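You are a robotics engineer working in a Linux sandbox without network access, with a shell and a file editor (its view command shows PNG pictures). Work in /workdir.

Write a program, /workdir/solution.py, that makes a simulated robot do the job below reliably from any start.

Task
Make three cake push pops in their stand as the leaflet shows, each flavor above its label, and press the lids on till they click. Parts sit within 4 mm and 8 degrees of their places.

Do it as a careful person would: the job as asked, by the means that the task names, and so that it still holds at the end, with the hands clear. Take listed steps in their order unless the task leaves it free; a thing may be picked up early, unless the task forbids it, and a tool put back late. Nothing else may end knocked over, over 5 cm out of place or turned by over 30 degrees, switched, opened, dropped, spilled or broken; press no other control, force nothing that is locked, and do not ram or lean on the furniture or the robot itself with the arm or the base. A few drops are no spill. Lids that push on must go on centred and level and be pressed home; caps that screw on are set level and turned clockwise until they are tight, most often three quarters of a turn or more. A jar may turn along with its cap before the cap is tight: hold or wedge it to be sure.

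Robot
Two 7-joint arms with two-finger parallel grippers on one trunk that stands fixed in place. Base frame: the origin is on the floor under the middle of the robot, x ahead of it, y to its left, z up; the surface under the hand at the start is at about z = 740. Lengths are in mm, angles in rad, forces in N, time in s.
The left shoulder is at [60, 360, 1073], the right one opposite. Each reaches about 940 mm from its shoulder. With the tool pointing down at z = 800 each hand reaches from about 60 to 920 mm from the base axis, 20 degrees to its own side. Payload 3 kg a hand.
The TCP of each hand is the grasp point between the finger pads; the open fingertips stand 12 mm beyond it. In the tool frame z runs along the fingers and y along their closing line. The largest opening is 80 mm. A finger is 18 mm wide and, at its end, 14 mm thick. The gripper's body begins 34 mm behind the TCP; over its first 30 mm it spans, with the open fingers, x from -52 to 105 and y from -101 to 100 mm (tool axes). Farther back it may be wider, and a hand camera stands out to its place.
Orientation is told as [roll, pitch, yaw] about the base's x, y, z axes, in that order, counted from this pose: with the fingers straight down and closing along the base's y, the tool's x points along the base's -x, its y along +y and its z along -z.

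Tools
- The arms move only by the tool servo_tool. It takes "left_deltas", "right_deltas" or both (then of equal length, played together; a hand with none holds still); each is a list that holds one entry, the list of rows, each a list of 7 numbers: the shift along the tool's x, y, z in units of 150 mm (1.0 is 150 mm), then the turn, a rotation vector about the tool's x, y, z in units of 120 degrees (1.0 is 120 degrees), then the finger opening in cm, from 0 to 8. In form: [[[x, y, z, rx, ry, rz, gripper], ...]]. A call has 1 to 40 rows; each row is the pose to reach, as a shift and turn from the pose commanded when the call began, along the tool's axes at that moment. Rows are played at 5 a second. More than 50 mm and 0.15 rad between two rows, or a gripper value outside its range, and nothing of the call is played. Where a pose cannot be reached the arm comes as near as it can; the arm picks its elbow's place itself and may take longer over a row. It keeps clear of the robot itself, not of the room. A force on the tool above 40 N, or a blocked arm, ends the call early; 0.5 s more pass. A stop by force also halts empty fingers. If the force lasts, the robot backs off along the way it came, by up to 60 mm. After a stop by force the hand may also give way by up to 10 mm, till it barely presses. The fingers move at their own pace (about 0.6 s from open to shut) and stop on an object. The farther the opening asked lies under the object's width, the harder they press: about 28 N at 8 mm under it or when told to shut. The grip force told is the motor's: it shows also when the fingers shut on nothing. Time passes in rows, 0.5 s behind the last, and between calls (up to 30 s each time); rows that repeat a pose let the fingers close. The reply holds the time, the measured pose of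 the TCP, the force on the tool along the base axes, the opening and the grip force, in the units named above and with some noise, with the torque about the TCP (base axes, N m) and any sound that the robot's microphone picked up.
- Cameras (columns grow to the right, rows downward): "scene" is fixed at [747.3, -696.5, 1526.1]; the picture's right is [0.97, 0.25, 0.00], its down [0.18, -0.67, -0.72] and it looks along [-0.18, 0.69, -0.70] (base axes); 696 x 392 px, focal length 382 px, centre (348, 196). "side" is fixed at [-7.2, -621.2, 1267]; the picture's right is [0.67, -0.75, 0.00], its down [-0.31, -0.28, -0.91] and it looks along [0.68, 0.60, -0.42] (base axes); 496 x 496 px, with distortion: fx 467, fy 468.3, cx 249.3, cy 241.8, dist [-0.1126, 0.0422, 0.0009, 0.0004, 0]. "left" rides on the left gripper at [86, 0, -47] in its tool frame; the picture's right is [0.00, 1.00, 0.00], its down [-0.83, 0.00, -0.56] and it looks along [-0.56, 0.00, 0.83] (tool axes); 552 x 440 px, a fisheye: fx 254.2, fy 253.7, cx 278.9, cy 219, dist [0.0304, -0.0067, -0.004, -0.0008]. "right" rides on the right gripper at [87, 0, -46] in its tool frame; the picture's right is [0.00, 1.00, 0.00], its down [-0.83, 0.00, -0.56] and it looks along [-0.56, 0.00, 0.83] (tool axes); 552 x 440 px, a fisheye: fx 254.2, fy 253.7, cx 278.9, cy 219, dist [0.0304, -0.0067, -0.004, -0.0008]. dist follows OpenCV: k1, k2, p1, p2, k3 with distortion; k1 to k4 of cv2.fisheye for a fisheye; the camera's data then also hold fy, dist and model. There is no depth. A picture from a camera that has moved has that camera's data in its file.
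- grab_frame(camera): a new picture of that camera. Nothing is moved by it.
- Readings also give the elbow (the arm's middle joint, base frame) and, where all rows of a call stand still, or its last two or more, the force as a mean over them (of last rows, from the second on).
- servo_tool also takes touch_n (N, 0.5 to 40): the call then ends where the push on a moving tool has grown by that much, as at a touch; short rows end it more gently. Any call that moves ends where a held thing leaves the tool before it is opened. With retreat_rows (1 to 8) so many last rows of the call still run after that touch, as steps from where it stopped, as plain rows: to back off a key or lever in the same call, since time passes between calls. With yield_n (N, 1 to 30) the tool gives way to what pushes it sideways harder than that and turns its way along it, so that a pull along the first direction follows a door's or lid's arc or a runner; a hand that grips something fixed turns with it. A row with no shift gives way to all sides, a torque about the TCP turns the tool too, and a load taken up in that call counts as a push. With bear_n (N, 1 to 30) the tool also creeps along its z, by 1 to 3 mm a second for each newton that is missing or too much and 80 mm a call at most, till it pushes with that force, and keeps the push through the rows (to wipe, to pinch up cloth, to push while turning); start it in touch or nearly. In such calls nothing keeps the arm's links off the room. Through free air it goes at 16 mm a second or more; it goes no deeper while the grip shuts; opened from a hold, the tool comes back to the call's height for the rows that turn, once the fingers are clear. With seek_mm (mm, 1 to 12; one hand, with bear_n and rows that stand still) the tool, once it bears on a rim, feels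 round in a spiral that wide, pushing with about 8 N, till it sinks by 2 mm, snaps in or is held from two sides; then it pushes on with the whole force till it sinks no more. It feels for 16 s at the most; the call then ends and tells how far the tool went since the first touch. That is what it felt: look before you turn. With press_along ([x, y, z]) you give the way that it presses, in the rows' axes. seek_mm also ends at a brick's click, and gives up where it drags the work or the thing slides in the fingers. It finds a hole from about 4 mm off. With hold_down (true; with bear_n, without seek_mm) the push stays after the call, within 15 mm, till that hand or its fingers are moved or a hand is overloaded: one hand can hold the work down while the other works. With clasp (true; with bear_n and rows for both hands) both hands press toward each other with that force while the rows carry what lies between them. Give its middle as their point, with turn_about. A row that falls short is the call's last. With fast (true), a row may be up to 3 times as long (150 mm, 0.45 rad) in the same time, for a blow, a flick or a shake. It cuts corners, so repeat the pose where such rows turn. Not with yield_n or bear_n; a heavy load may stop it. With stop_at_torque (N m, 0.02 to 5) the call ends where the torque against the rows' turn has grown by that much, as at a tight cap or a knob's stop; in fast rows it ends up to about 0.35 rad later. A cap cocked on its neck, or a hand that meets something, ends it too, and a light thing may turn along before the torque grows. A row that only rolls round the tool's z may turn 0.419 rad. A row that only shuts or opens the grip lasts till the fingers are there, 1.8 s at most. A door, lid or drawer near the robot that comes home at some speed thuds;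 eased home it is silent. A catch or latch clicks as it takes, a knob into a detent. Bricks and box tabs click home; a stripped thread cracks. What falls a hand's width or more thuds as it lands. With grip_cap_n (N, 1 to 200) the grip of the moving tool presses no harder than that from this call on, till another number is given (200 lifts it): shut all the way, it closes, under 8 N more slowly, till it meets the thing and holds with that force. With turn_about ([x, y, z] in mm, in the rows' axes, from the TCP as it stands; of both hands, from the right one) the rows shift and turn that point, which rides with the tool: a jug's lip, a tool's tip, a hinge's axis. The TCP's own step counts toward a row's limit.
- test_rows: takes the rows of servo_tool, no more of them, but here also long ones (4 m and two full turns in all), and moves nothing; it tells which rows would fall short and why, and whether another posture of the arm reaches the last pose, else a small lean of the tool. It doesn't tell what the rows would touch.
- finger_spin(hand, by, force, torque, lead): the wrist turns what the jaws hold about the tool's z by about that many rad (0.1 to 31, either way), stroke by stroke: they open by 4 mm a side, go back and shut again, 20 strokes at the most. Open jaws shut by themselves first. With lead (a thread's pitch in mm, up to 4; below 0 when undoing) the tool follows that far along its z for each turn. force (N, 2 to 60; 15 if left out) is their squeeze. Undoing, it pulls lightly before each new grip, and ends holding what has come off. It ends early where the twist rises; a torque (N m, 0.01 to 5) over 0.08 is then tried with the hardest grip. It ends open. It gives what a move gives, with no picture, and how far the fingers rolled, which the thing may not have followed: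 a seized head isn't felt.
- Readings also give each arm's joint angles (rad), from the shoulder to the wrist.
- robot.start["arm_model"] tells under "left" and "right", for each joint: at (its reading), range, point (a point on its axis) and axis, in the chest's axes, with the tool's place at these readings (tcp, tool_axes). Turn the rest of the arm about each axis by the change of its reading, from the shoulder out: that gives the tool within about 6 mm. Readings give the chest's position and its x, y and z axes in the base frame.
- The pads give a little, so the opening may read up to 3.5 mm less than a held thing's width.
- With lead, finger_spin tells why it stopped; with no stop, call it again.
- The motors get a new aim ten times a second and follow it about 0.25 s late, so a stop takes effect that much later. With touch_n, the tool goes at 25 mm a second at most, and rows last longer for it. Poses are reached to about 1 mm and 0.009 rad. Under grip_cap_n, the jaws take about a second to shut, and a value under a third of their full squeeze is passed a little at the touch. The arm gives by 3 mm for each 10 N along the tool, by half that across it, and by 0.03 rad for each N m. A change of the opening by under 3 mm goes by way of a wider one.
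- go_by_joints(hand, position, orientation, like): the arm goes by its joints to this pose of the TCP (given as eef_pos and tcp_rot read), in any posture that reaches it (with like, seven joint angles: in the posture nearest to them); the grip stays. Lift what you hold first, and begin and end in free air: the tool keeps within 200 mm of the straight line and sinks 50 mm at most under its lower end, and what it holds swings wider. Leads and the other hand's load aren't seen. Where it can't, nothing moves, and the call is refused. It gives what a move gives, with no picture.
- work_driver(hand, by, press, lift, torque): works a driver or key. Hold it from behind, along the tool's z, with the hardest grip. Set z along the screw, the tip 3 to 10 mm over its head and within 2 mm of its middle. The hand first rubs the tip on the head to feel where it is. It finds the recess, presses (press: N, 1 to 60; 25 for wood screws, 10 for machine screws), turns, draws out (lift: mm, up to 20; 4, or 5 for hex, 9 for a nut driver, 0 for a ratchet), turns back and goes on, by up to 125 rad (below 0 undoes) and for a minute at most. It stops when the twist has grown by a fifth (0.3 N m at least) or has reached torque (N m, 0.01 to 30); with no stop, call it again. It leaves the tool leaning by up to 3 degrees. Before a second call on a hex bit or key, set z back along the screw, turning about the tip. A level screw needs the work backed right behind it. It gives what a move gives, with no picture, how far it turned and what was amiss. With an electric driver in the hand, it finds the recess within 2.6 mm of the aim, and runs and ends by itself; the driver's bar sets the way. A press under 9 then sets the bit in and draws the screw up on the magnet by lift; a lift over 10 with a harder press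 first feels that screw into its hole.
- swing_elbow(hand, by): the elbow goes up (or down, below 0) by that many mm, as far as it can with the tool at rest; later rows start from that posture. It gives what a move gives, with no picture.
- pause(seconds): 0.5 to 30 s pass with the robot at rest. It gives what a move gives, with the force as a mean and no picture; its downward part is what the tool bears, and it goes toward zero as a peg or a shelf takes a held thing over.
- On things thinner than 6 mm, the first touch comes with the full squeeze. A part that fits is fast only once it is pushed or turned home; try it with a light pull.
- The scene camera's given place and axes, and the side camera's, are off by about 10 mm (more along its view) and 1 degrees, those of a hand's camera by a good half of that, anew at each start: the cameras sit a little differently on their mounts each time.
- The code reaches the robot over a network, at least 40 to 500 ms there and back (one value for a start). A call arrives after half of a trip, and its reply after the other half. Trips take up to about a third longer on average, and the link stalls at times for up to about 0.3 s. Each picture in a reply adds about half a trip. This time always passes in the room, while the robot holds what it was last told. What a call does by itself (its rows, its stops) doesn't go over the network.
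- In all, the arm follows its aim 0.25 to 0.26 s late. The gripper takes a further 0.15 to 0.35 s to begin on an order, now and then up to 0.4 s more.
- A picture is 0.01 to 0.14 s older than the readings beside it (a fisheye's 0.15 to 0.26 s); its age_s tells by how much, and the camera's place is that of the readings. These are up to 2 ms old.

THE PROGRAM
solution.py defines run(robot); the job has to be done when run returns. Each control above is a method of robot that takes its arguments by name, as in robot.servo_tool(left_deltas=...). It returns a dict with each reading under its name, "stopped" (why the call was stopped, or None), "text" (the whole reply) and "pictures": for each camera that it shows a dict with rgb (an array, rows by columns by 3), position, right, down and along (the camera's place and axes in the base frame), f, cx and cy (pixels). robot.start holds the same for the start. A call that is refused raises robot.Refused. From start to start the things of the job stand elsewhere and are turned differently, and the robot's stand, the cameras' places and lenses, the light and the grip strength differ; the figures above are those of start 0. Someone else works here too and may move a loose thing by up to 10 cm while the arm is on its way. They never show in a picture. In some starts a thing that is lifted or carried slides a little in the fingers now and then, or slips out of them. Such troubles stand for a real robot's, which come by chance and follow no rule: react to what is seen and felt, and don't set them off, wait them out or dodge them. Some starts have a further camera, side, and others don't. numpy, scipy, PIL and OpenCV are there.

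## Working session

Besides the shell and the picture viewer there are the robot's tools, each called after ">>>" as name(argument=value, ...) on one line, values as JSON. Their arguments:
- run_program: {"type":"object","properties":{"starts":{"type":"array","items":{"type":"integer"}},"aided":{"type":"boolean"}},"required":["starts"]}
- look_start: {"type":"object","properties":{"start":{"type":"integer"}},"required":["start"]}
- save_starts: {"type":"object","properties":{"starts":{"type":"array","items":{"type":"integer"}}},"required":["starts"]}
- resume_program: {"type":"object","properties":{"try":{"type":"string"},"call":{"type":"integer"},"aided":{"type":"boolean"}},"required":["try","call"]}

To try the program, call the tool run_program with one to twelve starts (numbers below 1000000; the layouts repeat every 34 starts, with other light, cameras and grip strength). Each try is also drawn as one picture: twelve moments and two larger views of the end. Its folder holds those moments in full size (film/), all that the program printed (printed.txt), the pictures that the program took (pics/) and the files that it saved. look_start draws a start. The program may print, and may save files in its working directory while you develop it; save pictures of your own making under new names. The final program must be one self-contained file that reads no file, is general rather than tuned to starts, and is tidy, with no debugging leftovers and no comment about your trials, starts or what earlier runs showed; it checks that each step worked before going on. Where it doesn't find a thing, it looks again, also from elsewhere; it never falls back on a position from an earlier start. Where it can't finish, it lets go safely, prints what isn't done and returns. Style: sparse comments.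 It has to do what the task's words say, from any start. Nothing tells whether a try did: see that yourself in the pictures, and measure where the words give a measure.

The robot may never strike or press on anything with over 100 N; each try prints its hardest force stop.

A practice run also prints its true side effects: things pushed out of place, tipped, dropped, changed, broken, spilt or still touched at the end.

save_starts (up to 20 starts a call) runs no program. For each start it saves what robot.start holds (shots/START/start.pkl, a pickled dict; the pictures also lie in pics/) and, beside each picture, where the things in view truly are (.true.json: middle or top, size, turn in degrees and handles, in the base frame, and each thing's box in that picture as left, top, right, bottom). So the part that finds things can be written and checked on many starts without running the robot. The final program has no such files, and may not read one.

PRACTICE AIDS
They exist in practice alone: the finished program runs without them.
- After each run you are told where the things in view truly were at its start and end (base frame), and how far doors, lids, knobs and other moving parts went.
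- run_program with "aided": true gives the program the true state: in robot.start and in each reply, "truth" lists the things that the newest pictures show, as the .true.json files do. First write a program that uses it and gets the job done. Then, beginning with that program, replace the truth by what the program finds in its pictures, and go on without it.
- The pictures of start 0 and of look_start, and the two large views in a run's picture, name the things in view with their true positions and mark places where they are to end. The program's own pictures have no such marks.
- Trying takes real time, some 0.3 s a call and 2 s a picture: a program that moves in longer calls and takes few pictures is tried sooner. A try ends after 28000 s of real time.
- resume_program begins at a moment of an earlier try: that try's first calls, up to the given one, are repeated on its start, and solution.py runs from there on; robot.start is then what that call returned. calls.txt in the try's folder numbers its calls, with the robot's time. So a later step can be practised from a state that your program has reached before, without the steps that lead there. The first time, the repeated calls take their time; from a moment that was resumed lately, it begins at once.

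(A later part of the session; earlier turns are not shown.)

View /workdir/v/a.png

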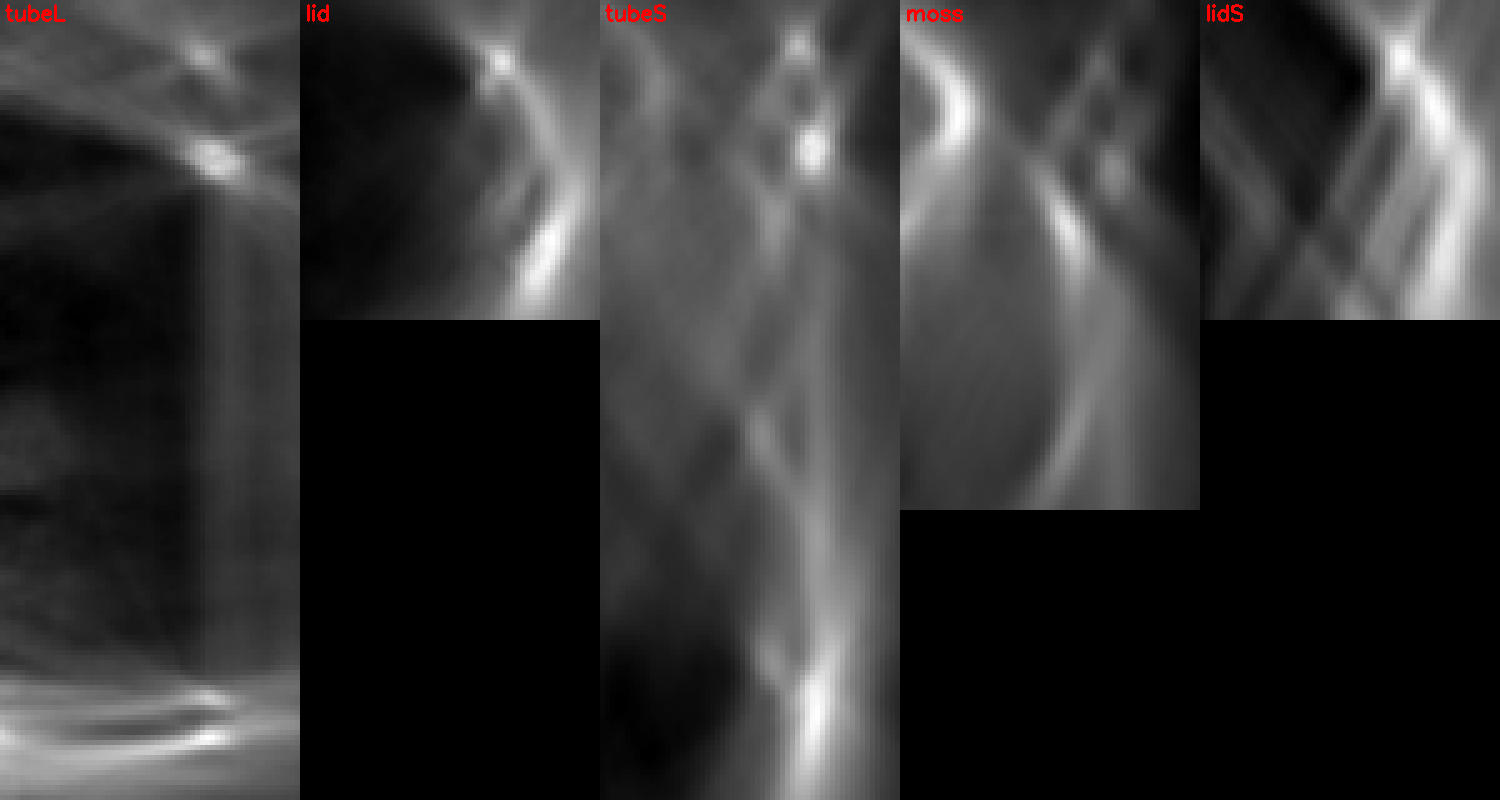

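```bash
cd /workdir && ls -la . src && cat src/a_geo.py
```

```text
.:
total 168
drwxr-xr-x  8 agent agent  4096 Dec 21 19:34 .
drwxr-xr-x 22 root  root   4096 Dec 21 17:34 ..
-rw-r--r--  1 agent agent   754 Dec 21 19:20 calls.py
-rw-r--r--  1 agent agent  1041 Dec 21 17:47 cam0.py
-rw-r--r--  1 agent agent  2233 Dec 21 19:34 dev_aided.py
-rw-r--r--  1 agent agent   985 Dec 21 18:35 dev_log.py
-rw-r--r--  1 agent agent  2719 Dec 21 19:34 devdata.py
-rw-r--r--  1 agent agent  1175 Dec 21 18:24 devworld.py
-rw-r--r--  1 agent agent  1164 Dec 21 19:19 events.py
-rw-r--r--  1 agent agent  1342 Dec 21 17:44 lib0.py
-rw-r--r--  1 agent agent  1950 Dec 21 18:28 lib1.py
-rw-r--r--  1 agent agent    94 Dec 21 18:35 mk_aided.sh
drwxr-xr-x  2 agent agent  4096 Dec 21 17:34 pics
drwxr-xr-x 34 agent agent  4096 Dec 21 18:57 runs
drwxr-xr-x 36 agent agent  4096 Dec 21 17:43 shots
-rw-r--r--  1 agent agent   810 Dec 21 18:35 showlog.py
-rw-r--r--  1 agent agent   664 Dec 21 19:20 slips.py
-rw-r--r--  1 agent agent 37855 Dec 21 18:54 solution.py
drwxr-xr-x  2 agent agent  4096 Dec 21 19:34 src
drwxr-xr-x  3 agent agent  4096 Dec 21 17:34 start0
-rw-r--r--  1 agent agent   413 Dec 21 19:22 t_cal.py
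-rw-r--r--  1 agent agent  1130 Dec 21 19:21 t_col.py
-rw-r--r--  1 agent agent  1373 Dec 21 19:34 t_dbg.py
-rw-r--r--  1 agent agent  1222 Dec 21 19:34 t_fit.py
-rw-r--r--  1 agent agent  1865 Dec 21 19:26 t_geom.py
-rw-r--r--  1 agent agent   941 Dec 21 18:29 t_hand.py
-rw-r--r--  1 agent agent  1041 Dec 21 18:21 t_ik.py
-rw-r--r--  1 agent agent   578 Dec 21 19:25 t_mos.py
-rw-r--r--  1 agent agent  1621 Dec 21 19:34 t_plan.py
-rw-r--r--  1 agent agent   426 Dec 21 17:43 tr.py
-rw-r--r--  1 agent agent   699 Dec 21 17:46 up.py
drwxr-xr-x  2 agent agent  4096 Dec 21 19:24 v

src:
total 68
drwxr-xr-x 2 agent agent  4096 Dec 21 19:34 .
drwxr-xr-x 8 agent agent  4096 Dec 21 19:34 ..
-rw-r--r-- 1 agent agent 17405 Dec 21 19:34 a_geo.py
-rw-r--r-- 1 agent agent  8211 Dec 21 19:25 b1_view.py
-rw-r--r-- 1 agent agent  9563 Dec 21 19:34 b2_see.py
-rw-r--r-- 1 agent agent  3908 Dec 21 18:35 c_arms.py
-rw-r--r-- 1 agent agent 12149 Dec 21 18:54 d_job.py
"""Makes three cake push pops: tubes into the stand, then flavor rounds, moss rounds and lids.

Lengths are in mm. A hand's pose is [x, y, z, pitch, yaw]; the closing line always stays level.
"""
import cv2
import numpy as np
from scipy import ndimage, optimize
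from scipy.spatial.transform import Rotation

HANDS = ('left', 'right')
SIDE = {'left': 1, 'right': -1}
FLAVORS = ('cocoa', 'berry', 'lemon')
UP = np.array([0., 0., 1.])
DEG = np.pi / 180

TABLE, BOARD, DECK, MOUTH = 740., 748., 810., 878.
STAND_HALF, HOLE_PITCH = (125., 40.), 85.
LEAFLET_HALF, LEAFLET_TOP, LEAFLET_DEPTH, LEAFLET_LEAN = 210., 1005., 200., 27 * DEG

# Each part as cylinders (radius, from, to) along its axis, and the height of its middle when seated.
ROUND = ((20.5, -12.5, 12.5),)
SHAPE = {'tube': ((25, -4, 64), (4, -64, -4)), 'lid': ((29, -12, 12),),
         'moss': ROUND + ((10, 12.5, 30.5),), **dict.fromkeys(FLAVORS, ROUND)}
SEAT = {'tube': 814., 'lid': 882., 'moss': 851., **dict.fromkeys(FLAVORS, 826.)}
# Grasp point along the axis, finger opening for the approach, squeeze.
GRASP = {'tube': (47, 61, 15), 'lid': (10.5, 71, 14), **dict.fromkeys(FLAVORS + ('moss',), (13.5, 56, 6))}


def unit(v):
    v = np.asarray(v, float)
    return v / (np.linalg.norm(v, axis=-1, keepdims=True) + 1e-12)


def wrap(angle):
    return (angle + np.pi) % (2 * np.pi) - np.pi


def heading(angle):
    return np.stack([np.cos(angle), np.sin(angle), np.zeros_like(angle)], -1)


def grid(*axes):
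    return np.stack(np.meshgrid(*axes, indexing='ij'), -1).reshape(-1, len(axes)).astype(float)


def tool_axes(pose):
    """Rotation matrices whose columns are the tool's x, y and z."""
    pitch, ahead = pose[..., 3:4], heading(pose[..., 4])
    return np.stack([UP * np.sin(pitch) - ahead * np.cos(pitch), np.cross(UP, ahead),
                     -UP * np.cos(pitch) - ahead * np.sin(pitch)], -1)


def shifted(pose, shift):
    return pose + np.r_[shift, 0, 0]


class Part:
    """A part with its middle and its axis, which points to a tube's mouth or to a top side."""

    def __init__(self, kind, centre, axis=UP):
        self.kind, self.centre, self.axis = kind, np.array(centre, float), unit(axis)

    @property
    def lying(self):
        return abs(self.axis[2]) < .7

    @property
    def azimuth(self):
        return np.arctan2(self.axis[1], self.axis[0])

    def placed(self, position, axes):
        """From a tool's axes to the room."""
        return Part(self.kind, position + axes @ self.centre, axes @ self.axis)

    def held(self, position, axes):
        """From the room to a tool's axes."""
        return Part(self.kind, (self.centre - position) @ axes, self.axis @ axes)

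    def at(self, along):
        return self.centre + along * self.axis

    def distance(self, points):
        """Distance from the points to the part and to the space under it."""
        best = np.inf
        for radius, low, high in SHAPE[self.kind]:
            d = points - self.at((low + high) / 2)
            d[..., 2] = np.maximum(d[..., 2], 0)
            along = d @ self.axis
            across = np.sqrt(np.maximum((d * d).sum(-1) - along ** 2, 0))
            best = np.minimum(best, corner(across - radius, abs(along) - (high - low) / 2))
        return best


def corner(*gaps):
    """Signed distance to a box-like body, from the gaps to its faces."""
    return np.sqrt(sum(np.maximum(g, 0) ** 2 for g in gaps)) + np.minimum(np.maximum.reduce(gaps), 0)


class Fixture:
    """The stand or the leaflet: a point on the table and the direction of the long side."""

    def __init__(self, x, y, angle):
        self.centre, self.angle = np.array([x, y, 0.]), angle
        self.along, self.front = heading(angle), heading(angle - np.pi / 2)

    def point(self, along, front, z):
        return self.centre + np.multiply.outer(along, self.along) + np.multiply.outer(front, self.front) \
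            + np.multiply.outer(z, UP)

    def local(self, points):
        d = points - self.centre
        return d @ self.along, d @ self.front, d[..., 2]


class World:
    """What is known to be where."""

    def __init__(self):
        self.stand = self.leaflet = None
        self.labels = FLAVORS
        self.loose = []
        self.filled = [[], [], []]
        self.bare = np.zeros((0, 3))

    def hole(self, slot, z=DECK):
        return self.stand.point((slot - 1) * HOLE_PITCH, 0, z)

    def seated(self):
        return [Part(kind, self.hole(slot, SEAT[kind])) for slot in range(3) for kind in self.filled[slot]]

    def stand_distance(self, points):
        u, v, z = self.stand.local(points)
        return corner(abs(u) - STAND_HALF[0], abs(v) - STAND_HALF[1], z - DECK)

    def leaflet_distance(self, points):
        u, v, z = self.leaflet.local(points)
        face = v * np.cos(LEAFLET_LEAN) + (z - TABLE) * np.sin(LEAFLET_LEAN)
        return np.minimum(corner(abs(u) - LEAFLET_HALF, face, z - LEAFLET_TOP) - 4, v + LEAFLET_DEPTH)

    def distance(self, points, skip=()):
        best = np.minimum(self.stand_distance(points), self.leaflet_distance(points))
        low, high = points.reshape(-1, 3).min(0), points.reshape(-1, 3).max(0)
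        for part in self.loose + [p for p in self.seated() if p.kind in ('tube', 'lid')]:
            near = np.all((part.centre > low - 100) & (part.centre < high + 100))
            if near and not any(np.linalg.norm(part.centre - s.centre) < 1 for s in skip):
                best = np.minimum(best, part.distance(points))
        return best


# ---------------------------------------------------------------- reach and clearance

SHOULDER = {hand: np.array([60., 360. * SIDE[hand], 1073.]) for hand in HANDS}
UPPER_ARM, FOREARM, FOREARM_BEND, WRIST_OFFSET, WRIST_TO_TCP = 326.6, 392.8, 12.1 * DEG, 88., 207.
PALM = np.vstack([grid([-16, 0, 16], np.linspace(-94, 94, 17), [-34]),
                  grid([-19, 19], np.linspace(-101, 101, 15), [-44, -70]),
                  grid([-19, 19], np.linspace(-90, 90, 9), [-100]),
                  grid([-52, -40, -29], [-16, 0, 16], [-45, -62, -80]),
                  [[x, y, z] for x, z in ((85, -44), (95, -54), (105, -65), (69, -56), (50, -72)) for y in (-14, 0, 14)]])
FINGER = np.array([[x * w, y, z] for x in (-1, 0, 1)
                   for w, y, z in ((9, 0, 12), (9, 14, 12), (9, 15, 0), (10, 20, -12), (11, 25, -23))])
BLOCKED = 50.


def bearing(hand, pose):
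    d = pose[..., :3] - SHOULDER[hand]
    return np.arctan2(d[..., 1], d[..., 0])


def unwound(hand, pose):
    """The same pose with its yaw in the turn that the last joint can reach."""
    pose = np.array(pose, float)
    middle = bearing(hand, pose) - SIDE[hand] * np.pi / 4
    pose[..., 4] = middle + wrap(pose[..., 4] - middle)
    return pose


def posture(hand, poses):
    """Elbow-up arm for the poses: joint angles, slack to the limits (under 0: out of reach), wrist, forearm."""
    x, _, z = np.moveaxis(tool_axes(poses), -1, 0)
    root = poses[..., :3] - WRIST_TO_TCP * z - SHOULDER[hand]
    fore = unit(unit(root * [1, 1, 0]) - .2 * z)
    for _ in range(8):
        side = unit(fore - z * (fore * z).sum(-1, keepdims=True))
        wrist = root - WRIST_OFFSET * side
        reach = np.linalg.norm(wrist, axis=-1)
        span = np.clip(reach, 100, UPPER_ARM + FOREARM - .1)
        rise = np.arcsin(wrist[..., 2] / reach)
        upper = rise + np.arccos((UPPER_ARM ** 2 + span ** 2 - FOREARM ** 2) / (2 * UPPER_ARM * span))
        lower = rise - np.arccos((FOREARM ** 2 + span ** 2 - UPPER_ARM ** 2) / (2 * FOREARM * span)) - FOREARM_BEND
        out = unit(wrist * [1, 1, 0])
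        last, fore = fore, out * np.cos(lower)[..., None] + UP * np.sin(lower)[..., None]
    hinge, normal = np.cross(side, z), np.cross(UP, out)
    roll = np.arctan2((np.cross(normal, hinge) * fore).sum(-1), (normal * hinge).sum(-1))
    bend = np.arccos(np.clip((fore * z).sum(-1), -1, 1))
    twist = np.arctan2((np.cross(side, x) * z).sum(-1), -(side * x).sum(-1))
    twist = wrap(SIDE[hand] * twist + np.pi / 4) - np.pi / 4
    spare = UPPER_ARM + FOREARM - reach
    slack = np.minimum.reduce([np.sign(spare) * np.sqrt(abs(spare) / 120), (reach - 270) / 80, bend - .2, 2.6 - bend,
                               2.2 - abs(roll), 2.78 - abs(twist + np.pi / 4),
                               1 - 50 * np.linalg.norm(fore - last, axis=-1)])
    upper = upper + 14.6 * DEG
    joints = np.stack([-SIDE[hand] * np.arctan2(out[..., 1], out[..., 0]), np.pi / 2 - upper, 0 * roll,
                       upper - lower, -SIDE[hand] * roll, bend, twist], -1)
    return joints, slack, wrist + SHOULDER[hand], fore


def hand_points(poses, opening):
    finger = FINGER + [0, opening / 2, 0]
    points = np.vstack([finger, finger * [1, -1, 1], PALM])
    return poses[:, None, :3] + points @ tool_axes(poses).transpose(0, 2, 1)


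def strain(world, hand, poses, opening, part=None, floor=BOARD - 2, wanted=14, skip=()):
    """Cost of each pose for tight joints and little room; BLOCKED or more where it can't be taken."""
    _, slack, wrist, fore = posture(hand, poses)
    cost = np.full(len(poses), 9 * BLOCKED)
    ok = slack > -.6
    if not ok.any():
        return cost
    poses, slack, wrist, fore = poses[ok], slack[ok], wrist[ok], fore[ok]
    points = hand_points(poses, opening)
    room = world.distance(points, [*skip, part] if part else skip).min(1)
    if part:
        room = np.minimum(room, 5 * part.distance(points[:, 2 * len(FINGER):]).min(1))
    z = tool_axes(poses)[..., 2]
    balls = np.stack([poses[:, :3] - d * z for d in (130, 190, 240)] + [wrist - d * fore for d in (0, 100, 200)], 1)
    links = np.minimum(world.distance(balls), balls[..., 2] - BOARD) - [55, 60, 55, 80, 75, 65]
    room = np.minimum(room, links.min(1))
    lowest = points[..., 2].min(1)
    cost[ok] = 6 * np.clip(1 - room / wanted, 0, 3) ** 2 + 12 * np.clip(.6 - slack, 0, None) ** 2 \
        + .15 * np.clip(BOARD + 1 - lowest, 0, None) + BLOCKED * ((slack < 0) + 3 * ((room < 1.5) | (lowest < floor)))
    return cost


# ---------------------------------------------------------------- choice of grasps and ways

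YAWS = np.arange(0, 360, 7.5) * DEG
PITCHES = np.arange(-52.5, 53, 7.5) * DEG
# Per kind: height of the middle when it is let go, steepest lean of the hand then.
RELEASE = {'tube': (823, 62 * DEG), 'lid': (882, 16 * DEG), **dict.fromkeys(FLAVORS + ('moss',), (879.5, 31 * DEG))}


def slant(part, poses):
    """Angle from the tool's back to the part's axis, about the closing line."""
    angle = wrap(np.arctan2(heading(poses[..., 4]) @ part.axis, part.axis[2]) - poses[..., 3])
    return wrap(2 * angle) / 2 if part.kind in FLAVORS else angle


def grasp_poses(part, pitch, yaw):
    poses = np.column_stack([np.tile(part.centre, (len(yaw), 1)), pitch, yaw])
    facing = 1 if part.kind == 'tube' else np.clip(-1.5 * tool_axes(poses)[..., 2] @ part.axis, -1, 1)[:, None]
    poses[:, :3] += GRASP[part.kind][0] * facing * part.axis
    return poses


def grasps(world, hand, part, ahead=0, higher=0):
    pitch, yaw = grid(PITCHES, part.azimuth + (np.array([0, np.pi]) if part.lying else YAWS)).T
    poses = grasp_poses(part, pitch, yaw)
    poses[:, :3] += ahead * heading(yaw) + higher * UP
    askew = abs(tool_axes(poses)[..., 1] @ part.axis)
    cost = strain(world, hand, poses, GRASP[part.kind][1], part, TABLE + 2) + 60 * askew ** 2
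    return poses, cost + (0 if part.kind == 'tube' else 2 * pitch ** 2)


def seat_poses(world, hand, kind, slot, angle):
    """Poses that let go of a part, held at this slant, in its place."""
    height, steepest = RELEASE[kind]
    tcp = world.hole(slot, height + GRASP[kind][0])
    poses = np.column_stack([np.tile(tcp, (len(YAWS), 1)), np.full(len(YAWS), -angle), world.stand.angle + YAWS])
    if abs(angle) > steepest:
        return poses, np.full(len(poses), 9 * BLOCKED)
    own = Part('tube', world.hole(slot, SEAT['tube']))
    cost = strain(world, hand, poses, 2 * SHAPE[kind][0][0] + 9, skip=[own])
    if kind == 'tube':
        return poses, cost + 8 * (angle - 45 * DEG) ** 2
    return poses, cost + (25 if kind == 'lid' else 8) * angle ** 2


def direct_grasp(world, part, slot):
    """The cheapest grasp from which the part can be seated: cost, hand, pose."""
    best = (np.inf, None, None)
    for hand in HANDS:
        poses, cost = grasps(world, hand, part)
        angles = np.round(slant(part, poses) / (5 * DEG)) * 5 * DEG
        for angle in np.unique(angles[cost < BLOCKED]):
            i = np.argmin(np.where(angles == angle, cost, np.inf))
            if cost[i] < best[0]:
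                total = cost[i] + seat_poses(world, hand, part.kind, slot, angle)[1].min()
                best = min(best, (total, hand, poses[i]), key=lambda b: b[0])
    return best


def resting_lean(kind, angle):
    """How a part held at this slant can be laid on the table: upright or on its side."""
    return np.where((kind == 'tube') | (abs(angle) > 62 * DEG), np.sign(angle) * np.pi / 2, 0)


def relay_grasp(world, part):
    """The cheapest grasp from which the part can be laid down elsewhere: cost, hand, pose."""
    best = (np.inf, None, None)
    nudges = ((0, 0), (0, 6), (-24, 0), (24, 0), (-24, 6), (24, 6)) if part.kind == 'tube' else ((0, 0), (5, 0), (-5, 0))
    for nudge in nudges:
        extra = 2 * np.count_nonzero(nudge)
        for hand in HANDS if best[0] > extra + 1 else ():
            poses, cost = grasps(world, hand, part, *nudge)
            angle = slant(part, poses)
            lean = resting_lean(part.kind, angle)
            cost += extra + (lean - angle) ** 2 + BLOCKED * (abs(lean - angle) > 56 * DEG)
            if part.kind == 'tube':
                cost += BLOCKED * (nudge[0] * heading(poses[:, 4]) @ part.axis > 0)
            else:
                cost += 10 * abs(lean)
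            best = min(best, (cost.min(), hand, poses[cost.argmin()]), key=lambda b: b[0])
    return best


def held_slant(load):
    return np.arctan2(-load.axis[0], -load.axis[2])


def pose_for(load, centre, lean, yaw):
    """The pose that brings a held part's middle there, its axis leaning so far toward the yaw."""
    pose = np.r_[centre, wrap(lean - held_slant(load)), yaw]
    return shifted(pose, -tool_axes(pose) @ load.centre)


def resting_place(world, hand, load, slot):
    """A free spot where the held part can be laid down and taken up better: the part there, the pose."""
    kind, lean = load.kind, float(resting_lean(load.kind, held_slant(load)))
    radius, low, high = SHAPE[kind][0]
    spots = world.bare + UP * (radius if lean else (high - low) / 2)
    room = world.distance(spots)
    placer = min(HANDS, key=lambda h: seat_poses(world, h, kind, slot, 45 * DEG * (kind == 'tube'))[1].min()
                 + 2 * (h != hand))
    far = {h: np.linalg.norm((spots - SHOULDER[h])[:, :2], axis=1) for h in HANDS}
    rank = abs(far[placer] - 460) + 2 * np.clip(far[hand] - 660, 0, None) + 4 * np.clip(110 - room, 0, None) \
        + 2 * np.clip(140 - world.stand_distance(spots), 0, None) \
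        + .15 * np.linalg.norm(spots - world.hole(slot), axis=1) + np.where(room < 55, np.inf, 0)
    best = (np.inf, None, None)
    for _ in range(6):
        if best[0] < 3 or not np.isfinite(rank).any():
            break
        spot = spots[rank.argmin()]
        rank[np.linalg.norm(spots - spot, axis=1) < 55] = np.inf
        options = []
        for yaw in YAWS[::3]:
            axis = np.sin(lean) * heading(yaw) + np.cos(lean) * UP
            part = Part(kind, spot - axis * (low + high) / 2, axis)
            pose = pose_for(load, part.centre, lean, yaw)
            cost = strain(world, hand, pose[None], GRASP[kind][1], floor=TABLE + 1)[0]
            if cost < BLOCKED and world.distance(part.at(SHAPE[kind][-1][1])[None])[0] > 25:
                options.append((cost, part, pose))
        for cost, part, pose in sorted(options, key=lambda o: o[0])[:16 if lean else 1]:
            if cost < best[0]:
                onward = direct_grasp(world, part, slot)[0]
                cost += onward if onward < BLOCKED else BLOCKED + relay_grasp(world, part)[0]
                best = min(best, (cost, part, pose), key=lambda b: b[0])
    return best[1:]


def way_over(world, hand, start, goal, opening, load=None):
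    """Waypoints from over the start to over the goal; load holds points of a carried part in the tool's axes."""
    best = (np.inf, None)
    for z in (max(start[2], goal[2]), 920, 960, 1000, 1040, 1090):
        if z < max(start[2], goal[2]):
            continue
        a, b = np.r_[start[:2], z, start[3:]], np.r_[goal[:2], z, goal[3:]]
        middle = (a + b) / 2
        drawn = [np.r_[SHOULDER[hand][:2] + 500 * unit((p[:3] - SHOULDER[hand])[:2]), z, p[3:] * [0, 1]]
                 for p in (a, middle, b)]
        for way in ([a, b], [a, drawn[1], b], [a, drawn[0], drawn[2], b]):
            poses = np.vstack([np.linspace(p, q, 12) for p, q in zip(way, way[1:])])
            cost = strain(world, hand, poses, opening, floor=800, wanted=40).max()
            if load is not None:
                points = poses[:, None, :3] + load @ tool_axes(poses).transpose(0, 2, 1)
                room = min(world.distance(points).min(), points[..., 2].min() - 790)
                cost += 6 * max(1 - room / 30, 0) ** 2 + 3 * BLOCKED * (room < 3)
            cost += .004 * z + .6 * len(way)
            best = min(best, (cost, way), key=lambda b: b[0])
    return best[1]
```

```bash
cd /workdir && cat src/b1_view.py src/b2_see.py
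```

```text
# ---------------------------------------------------------------- pictures

def remap(image, pixels, **options):
    flat = np.asarray(pixels, np.float32).reshape(-1, 2)
    padded = np.resize(flat, (len(flat) // 1024 + 1, 1024, 2))
    out = cv2.remap(image, padded, None, cv2.INTER_LINEAR, **options)
    return out.reshape((-1,) + image.shape[2:])[:len(flat)].reshape(pixels.shape[:-1] + image.shape[2:])


class View:
    """A hand camera's picture. Its channels are log brightness, log red/green and log blue/green."""

    def __init__(self, picture, hand, frame, opening):
        self.hand, self.frame, self.opening = hand, frame, opening
        self.given = np.array(picture['position'], float), np.array([picture[k] for k in ('right', 'down', 'along')])
        self.focal, self.centre = np.array([picture['f'], picture['fy']]), np.array([picture['cx'], picture['cy']])
        self.dist = picture['dist']
        self.rgb = picture['rgb']
        r, g, b = np.moveaxis(np.log(self.rgb.astype(np.float32) + 6), -1, 0)
        self.image = np.dstack([(r + 2 * g + b) / 4, r - g, b - g])
        self.remount(np.zeros(6))

    def remount(self, mount):
        """Applies the camera's mounting error: a shift and a turn in its own axes."""
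        position, axes = self.given
        self.position = position + mount[:3] @ axes
        self.axes = Rotation.from_rotvec(mount[3:]).as_matrix() @ axes
        self.clear = self.unhidden()

    def lens(self, q):
        off = np.hypot(q[..., 0], q[..., 1]) + 1e-9
        angle = np.arctan2(off, q[..., 2])
        bent = np.minimum(angle, 1.4) ** 2
        k = self.dist
        scale = angle * (1 + bent * (k[0] + bent * (k[1] + bent * (k[2] + bent * k[3])))) / off
        return self.centre + self.focal * q[..., :2] * scale[..., None]

    def project(self, points):
        return self.lens((points - self.position) @ self.axes.T)

    def unhidden(self):
        """1 where the picture shows the room, 0 on its dark border and on the hand."""
        lit = cv2.morphologyEx((self.rgb.max(2) > 12).astype(np.uint8), cv2.MORPH_OPEN, np.ones((3, 3)))
        mask = np.zeros_like(lit)
        cv2.fillConvexPoly(mask, cv2.convexHull(cv2.findNonZero(lit)), 1)
        position, axes = self.frame

        def pixels(points):
            return self.project(position + points @ axes.T).round().astype(np.int32)

        edge = pixels(grid([19], np.linspace(-110, 110, 23), [-26]))
        cv2.fillPoly(mask, [np.vstack([edge, [[2000, edge[-1, 1]], [2000, 2000], [-2000, 2000], [-2000, edge[0, 1]]]])], 0)
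        for side in (1, -1):
            for part in (grid([-9, 9], [0, 15], [-6, 12]),
                         np.vstack([grid([-10, 10], [4, 16], [-4]), grid([-12, 12], [7, 26], [-23, -36])])):
                cv2.fillConvexPoly(mask, cv2.convexHull(pixels((part + [0, self.opening / 2, 0]) * [1, side, 1])), 0)
        return cv2.erode(mask, np.ones((5, 5)), borderValue=0).astype(np.float32)

    def sample(self, points, image=None):
        """The channels at these points of the room, and whether the points are in sight."""
        pixels = self.project(points)
        return remap(self.image if image is None else image, pixels), remap(self.clear, pixels) > .99


def plane(x, y, z):
    return grid(x, y, [z]).reshape(len(x), len(y), 3)


def tracks(views, cell=1.25, half=11, search=14):
    """Points of the table's pattern as rows of point, view, column, row; and a first guess at where they are."""
    x, y = np.arange(300, 1000, cell), np.arange(-700, 760, cell)
    floor = plane(x, y, (TABLE + BOARD) / 2)
    maps = []
    for view in views:
        grey, ok = view.sample(floor, view.image[..., 0].copy())
        ok &= np.linalg.norm(floor - view.position, axis=-1) < 1.55 * (view.position[2] - TABLE)
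        grey = cv2.GaussianBlur(grey, (0, 0), .9) - cv2.GaussianBlur(grey, (0, 0), 5)
        maps.append((grey, cv2.erode(ok.astype(np.uint8), np.ones((2 * half + 9,) * 2), borderValue=0)))
    rows, points, reach = [], [], half + search
    taken = np.zeros_like(maps[0][1])
    for first, (grey, ok) in enumerate(maps):
        corners = cv2.goodFeaturesToTrack(grey, 250, 1e-3, 12, mask=ok & (1 - taken), blockSize=13)
        for j, i in [] if corners is None else corners[:, 0].astype(int):
            if not (reach <= i < len(x) - reach and reach <= j < len(y) - reach):
                continue
            patch, seen = grey[i - half:i + half + 1, j - half:j + half + 1], [(first, i, j)]
            for other, (image, shown) in enumerate(maps):
                if other == first or not shown[i, j]:
                    continue
                fit = cv2.matchTemplate(image[i - reach:i + reach + 1, j - reach:j + reach + 1], patch, cv2.TM_CCOEFF_NORMED)
                a, b = np.unravel_index(fit.argmax(), fit.shape)
                if fit[a, b] > .8 and 0 < min(a, b) and max(a, b) < 2 * search:
                    seen.append((other, i + a - search + vertex(*fit[a - 1:a + 2, b]), j + b - search + vertex(*fit[a, b - 1:b + 2])))
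            if len(seen) > 1:
                cv2.circle(taken, (int(j), int(i)), 6, 1, -1)
                rows += [(len(points), k, *views[k].project(floor[0, 0] + [cell * u, cell * v, 0])) for k, u, v in seen]
                points.append(floor[i, j])
    return np.array(rows), np.array(points)


def vertex(before, peak, after):
    return .5 * (before - after) / min(before - 2 * peak + after, -1e-9)


def calibrate(views):
    """Mounting errors of the hand cameras, by adjusting them together with the tracked points."""
    rows, points = tracks(views)
    point, seen_in, pixels = rows[:, 0].astype(int), rows[:, 1].astype(int), rows[:, 2:]
    mounts, usual = np.zeros(12), np.tile([4, 4, 8, .01, .01, .01], 2)

    def misses(mounts, points):
        out = np.zeros_like(pixels)
        for k, view in enumerate(views):
            mount, (position, axes) = mounts.reshape(2, 6)[HANDS.index(view.hand)], view.given
            q = ((points[point[seen_in == k]] - position) @ axes.T - mount[:3]) @ Rotation.from_rotvec(mount[3:]).as_matrix().T
            out[seen_in == k] = view.lens(q) - pixels[seen_in == k]
        return out

    def per_point(values):
        out = np.zeros((len(points),) + values.shape[1:])
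        np.add.at(out, point, values)
        return out

    for scale in (8, 8, 5, 3, 2, 1.5, 1, 1, .7, .7, .7, .5, .5, .5, .5):
        miss = misses(mounts, points)
        weight = 6 / (1 + (miss ** 2).sum(1) / scale ** 2) ** 2
        by_mount = np.stack([misses(mounts + 1e-3 * d, points) - miss for d in np.diag(usual)], -1) * 1e3
        by_point = np.stack([misses(mounts, points + 1e-2 * d) - miss for d in np.eye(3)], -1) * 1e2
        jac = np.concatenate([by_point, by_mount, miss[..., None]], -1)
        normal = per_point(np.einsum('n,nki,nkj->nij', weight, jac, jac))
        # Points near the table's or a board's height are drawn to it.
        off = points[:, 2] - np.where(points[:, 2] > (TABLE + BOARD) / 2, BOARD, TABLE)
        pull = 1 / (1 + (off / scale / 2) ** 2) ** 2 * (scale < 2)
        normal[:, 2, 2] += pull
        normal[:, 2, -1] += pull * off
        own = np.linalg.solve(normal[:, :3, :3] + 1e-3 * np.eye(3), normal[:, :3, 3:])
        reduced = (normal[:, 3:, 3:] - normal[:, 3:, :3] @ own).sum(0)
        step = -np.linalg.solve(reduced[:12, :12] + np.eye(12), reduced[:12, 12] + mounts / usual)
        mounts, points = mounts + step * usual, points - own @ np.r_[step, 1]
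    good = np.linalg.norm(misses(mounts, points), axis=1) < 1
    note('calibrated', mounts, len(rows), good.mean(), points[per_point(good) > 2])
    return dict(zip(HANDS, mounts.reshape(2, 6)))


def wood_colors(views):
    """The table's color in each camera; all other colors are told from it."""
    floor, colors = grid(np.arange(380, 800, 6), np.arange(-500, 600, 6), [TABLE]), {}
    for hand in HANDS:
        seen = np.vstack([c[ok] for c, ok in (v.sample(floor) for v in views if v.hand == hand)])
        color = np.median(seen, 0)
        for spread in (.1, .05, .03):
            color = np.median(seen[np.linalg.norm(seen[:, 1:] - color[1:], axis=1) < spread], 0)
        colors[hand] = color
    return colors


# ---------------------------------------------------------------- fitting edge models

# TINT is the mix of the channels in which wood and marble look alike; green counts up.
TINT, BRIGHT = np.array([0, -.865, -.5]), np.array([1., 0, 0])
COLOR = {'cocoa': (.115, .12), 'berry': (.39, .38), 'lemon': (.015, -.47), 'moss': (-.25, -.32),
         'lid': (-.16, .13), 'mushroom': (.75, .2), 'marble': (-.11, .19)}
AROUND = np.arange(0, 360, 10) * DEG
EDGE, LINE = np.array([0, 0, 0, 1, 0.]), np.array([0, 0, 0, 0, 1.])


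def step(*mix):
    """The cue for an edge whose inside exceeds its outside in this mix of channels."""
    return np.r_[sum(mix), 0, 0]


def solid(kind):
    return step(TINT * 5 / (TINT[1:] @ COLOR[kind]))


# Bodies: profile (radius, height), cues on the outline. Circles: radius, height, outward side, cue, near half only.
SPONGE = ((0, -12.5), (20.5, -12.5), (20.5, 12.5), (0, 12.5))
BAND = step(TINT * 25, BRIGHT * -5)
BODIES = {'tube': [(((0, -4), (24.7, -4), (24.3, 64), (0, 64)), (step(TINT * 90), EDGE)),
                   (((0, -64.5), (3.8, -60), (4, -4)), (EDGE, EDGE, step([8, -10, 17])))],
          'lid': [(((0, -11.8), (28, -11.8), (29, -1), (24, 9.5), (0, 12)), (step(TINT * 60), EDGE))],
          'moss': [(SPONGE, (solid('moss'), EDGE)),
                   (((0, 17), (7, 18), (9.7, 21.5), (8.8, 26), (5, 29.5), (0, 30.5)), (solid('mushroom'),) * 2)],
          **{kind: [(SPONGE, (solid(kind), solid(kind), EDGE))] for kind in FLAVORS}, 'hole': []}
CIRCLES = {'tube': [(24.7, -4, 0, EDGE, True), (24.7, 0, 0, EDGE, True), (25.2, 54, 0, LINE, False),
                    (25.2, 54, 0, LINE, True), (24, 64, 0, EDGE, False)],
           'lid': [(28.4, -9, 1, BAND, True), (28, -11.8, -1, BAND, True), (24, 9.5, 0, EDGE, True)],
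           'hole': [(5, 0, 0, step(BRIGHT * -8), False)],
           **dict.fromkeys(FLAVORS + ('moss',), [(20.5, 12.5, 0, EDGE, True)])}


def bottom(part):
    """Height of a part's lowest point."""
    radius, height = np.vstack([profile for profile, _ in BODIES[part.kind]]).T
    return part.centre[2] + (height * part.axis[2] - radius * np.sqrt(max(1 - part.axis[2] ** 2, 0))).min()


def contours(part, eye):
    """The edges that a part shows to an eye: points, their stretch of edge, a direction out of the part, cues."""
    a = part.axis
    toward = eye - part.centre
    u = unit(toward - a * (toward @ a) + 1e-6)
    w = np.cross(a, u)
    radial = np.outer(np.cos(AROUND), u) + np.outer(np.sin(AROUND), w)
    out = [(np.zeros((0, 3)),) * 3 + (np.zeros((0, 5)),)]

    def add(points, stretch, away, cue):
        out.append((points, *(np.broadcast_to(v, (len(points), np.shape(v)[-1])) for v in (stretch, away, cue))))

    def circle(radius, height, keep, away, cue):
        add((part.at(height) + radius * radial)[keep], np.cross(a, radial)[keep] * radius * AROUND[1], away[keep], cue)

    for profile, cues in BODIES[part.kind]:
        profile = np.array(profile, float)
        normals = unit(np.diff(profile, axis=0)[:, ::-1] * [1, -1])
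        faces = [n[0] * radial + n[1] * a for n in normals]
        for i, (radius, height) in enumerate(profile[1:-1]):
            sight = eye - part.at(height) - radius * radial
            rim = (faces[i] * sight).sum(1) * (faces[i + 1] * sight).sum(1) < 0
            for cue in cues:
                circle(radius, height, rim, faces[i] + faces[i + 1], cue)
        for p, q, n in zip(profile, profile[1:], normals):
            cos = (n @ p - n[1] * (toward @ a)) / (n[0] * (toward @ u) + 1e-9)
            if abs(cos) < 1:
                count = int(np.linalg.norm(q - p) / 4) + 1
                radius, height = (p + np.outer((np.arange(count) + .5) / count, q - p)).T
                for side in (cos * u + np.sqrt(1 - cos ** 2) * w, cos * u - np.sqrt(1 - cos ** 2) * w):
                    for cue in cues:
                        add(part.centre + np.outer(height, a) + np.outer(radius, side),
                            ((q - p)[0] * side + (q - p)[1] * a) / count, n[0] * side + n[1] * a, cue)
    for radius, height, outward, cue, near in CIRCLES[part.kind]:
        keep = radial @ toward > (radius if near else -np.inf)
        circle(radius, height, keep, 0 * radial + outward * a if outward else radial, cue)
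    return [np.vstack(v) for v in zip(*out)]


SAMPLE_STEP = .7


def evidence(view, points, stretch, away, cues, pivot, reach):
    """For each edge point: how well an edge fits at offsets across it, how it moves with a twist, its weight."""
    pixels = view.project(points)
    slope = np.stack([view.project(points + .1 * d) - pixels for d in np.eye(3)], -1) * 10
    along = np.einsum('nij,nj->ni', slope, stretch)
    normal = unit(along)[:, ::-1] * [1, -1]
    pull = np.einsum('ni,nij->nj', normal, slope)
    flip = np.where((pull * away).sum(1) < 0, -1, 1)[:, None]
    normal, pull = normal * flip, pull * flip
    line = pixels[:, None] + np.arange(-reach, reach + 1)[:, None] * SAMPLE_STEP * normal[:, None]
    profile = sum(remap(view.image, line + .3 * k * along[:, None]) for k in (-1, 0, 1)) / 3
    drop = ndimage.gaussian_filter1d(profile, 1.3, 1, order=1) * -4.5
    curve = ndimage.gaussian_filter1d(profile, 1.5, 1, order=2) * 9
    strength = np.maximum(np.einsum('nkc,nc->nk', drop, cues[:, :3]), 0) \
        + cues[:, 3:4] * np.linalg.norm(drop * [16, 22, 22], axis=-1) + cues[:, 4:] * np.linalg.norm(curve * [20, 20, 20], axis=-1)
    shown = remap(view.clear, line) > .99
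    fitness = strength * shown / (1.5 + ndimage.maximum_filter1d(strength, 13, 1))
    weight = np.sqrt(np.linalg.norm(along, axis=1)) * shown[:, reach - 3:reach + 4].all(1)
    return fitness, np.hstack([pull, np.cross(points - pivot, pull)]) / SAMPLE_STEP, weight


def fit(views, edges, moved, thing, freedom, rounds=3, trust=.004):
    """Moves a thing until its edges lie best on those in the views; returns it and a quality from 0 to 1.

    Each row of freedom is a shift and a turn about the thing's centre, as large as may be expected.
    """
    rng = np.random.default_rng(0)
    freedom = np.array(freedom, float)
    total, quality = np.zeros(len(freedom)), 0.
    for narrowing in (1, .4, .15, .1)[:rounds]:
        near = min(np.linalg.norm(v.position - thing.centre) for v in views)
        size = np.sqrt((freedom[:, :3] ** 2).sum() + 900 * (freedom[:, 3:] ** 2).sum())
        reach = int(np.clip(narrowing * size * 900 / near, 10, 70))
        found = [evidence(v, *edges(thing, v.position), thing.centre, reach) for v in views]
        fitness, pull, weight = (np.concatenate(v) for v in zip(*found))
        if np.count_nonzero(weight) < 8:
            return thing, 0.
        fitness, pull, weight = fitness[weight > 0], pull[weight > 0] @ freedom.T, weight[weight > 0] / weight.sum()
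        rows = np.arange(len(weight)) * fitness.shape[1]
        best, spread = np.zeros(len(freedom)), np.eye(len(freedom)) * narrowing ** 2
        for _ in range(7):
            tries = np.vstack([best, rng.multivariate_normal(best, spread, 30 + 50 * len(freedom))])
            offsets = tries @ pull.T
            blur = .22 * np.sqrt(offsets.var(0).mean())
            soft = ndimage.gaussian_filter1d(fitness, blur + .1, 1).ravel()
            at = np.clip(offsets + reach, 0, 2 * reach - 1e-3)
            low = at.astype(int)
            match = (soft[rows + low] * (1 - at + low) + soft[rows + low + 1] * (at - low)) @ weight
            order = np.argsort(trust * ((tries + total) ** 2).sum(1) - match)[:max(10, len(tries) // 10)]
            best, quality = tries[order[0]], match[order[0]]
            spread = .8 * np.atleast_2d(np.cov(tries[order].T)) + .08 * spread
        total += best
        thing = moved(thing, best @ freedom)
    return thing, quality


def moved_part(part, twist):
    return Part(part.kind, part.centre + twist[:3], Rotation.from_rotvec(twist[3:]).apply(part.axis))


def freedoms(*spreads):
    return np.diag(spreads)[np.array(spreads) > 0]


def fit_part(views, part, freedom, **options):
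    return fit(views, contours, moved_part, part, freedom, **options)


def fit_resting(views, part, spread, **options):
    """Fits a part that stays at its height and lean."""
    return fit_part(views, part, freedoms(spread, spread, 0, 0, 0, spread * .035 * (abs(part.axis[2]) < .9)), **options)


def fit_freely(views, part, spread, lean, **options):
    u = unit(np.cross(part.axis, [.03, 1, .02]))
    turns = np.hstack([np.zeros((2, 3)), lean * np.array([u, np.cross(part.axis, u)])])
    return fit_part(views, part, np.vstack([freedoms(spread, spread, spread, 0, 0, 0), turns]), **options)


def moved_fixture(fixture, twist):
    return Fixture(*(fixture.centre + twist[:3])[:2], fixture.angle + twist[5])


def hole_edges(stand, eye):
    holes = [contours(Part('hole', stand.point(u, 0, DECK)), eye) for u in (-HOLE_PITCH, 0, HOLE_PITCH)]
    return [np.vstack(v) for v in zip(*holes)]


def leaflet_edges(leaflet, eye):
    """The foot and the two sides of the leaflet's face."""
    u, h = np.linspace(-200, 200, 41), np.linspace(5, 245, 20)
    rise = UP * np.cos(LEAFLET_LEAN) - leaflet.front * np.sin(LEAFLET_LEAN)
    foot = leaflet.point(0, 0, TABLE + 1)
    lines = [(foot + np.outer(u, leaflet.along), 10 * leaflet.along, -rise, step([0, -12, 20]))]
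    lines += [(foot + s * LEAFLET_HALF * leaflet.along + np.outer(h, rise), 12 * rise, s * leaflet.along, step([5, -12, 20]))
              for s in (-1, 1)]
    return [np.vstack([np.broadcast_to(line[k], (len(line[0]), np.shape(line[k])[-1])) for line in lines]) for k in range(4)]
```

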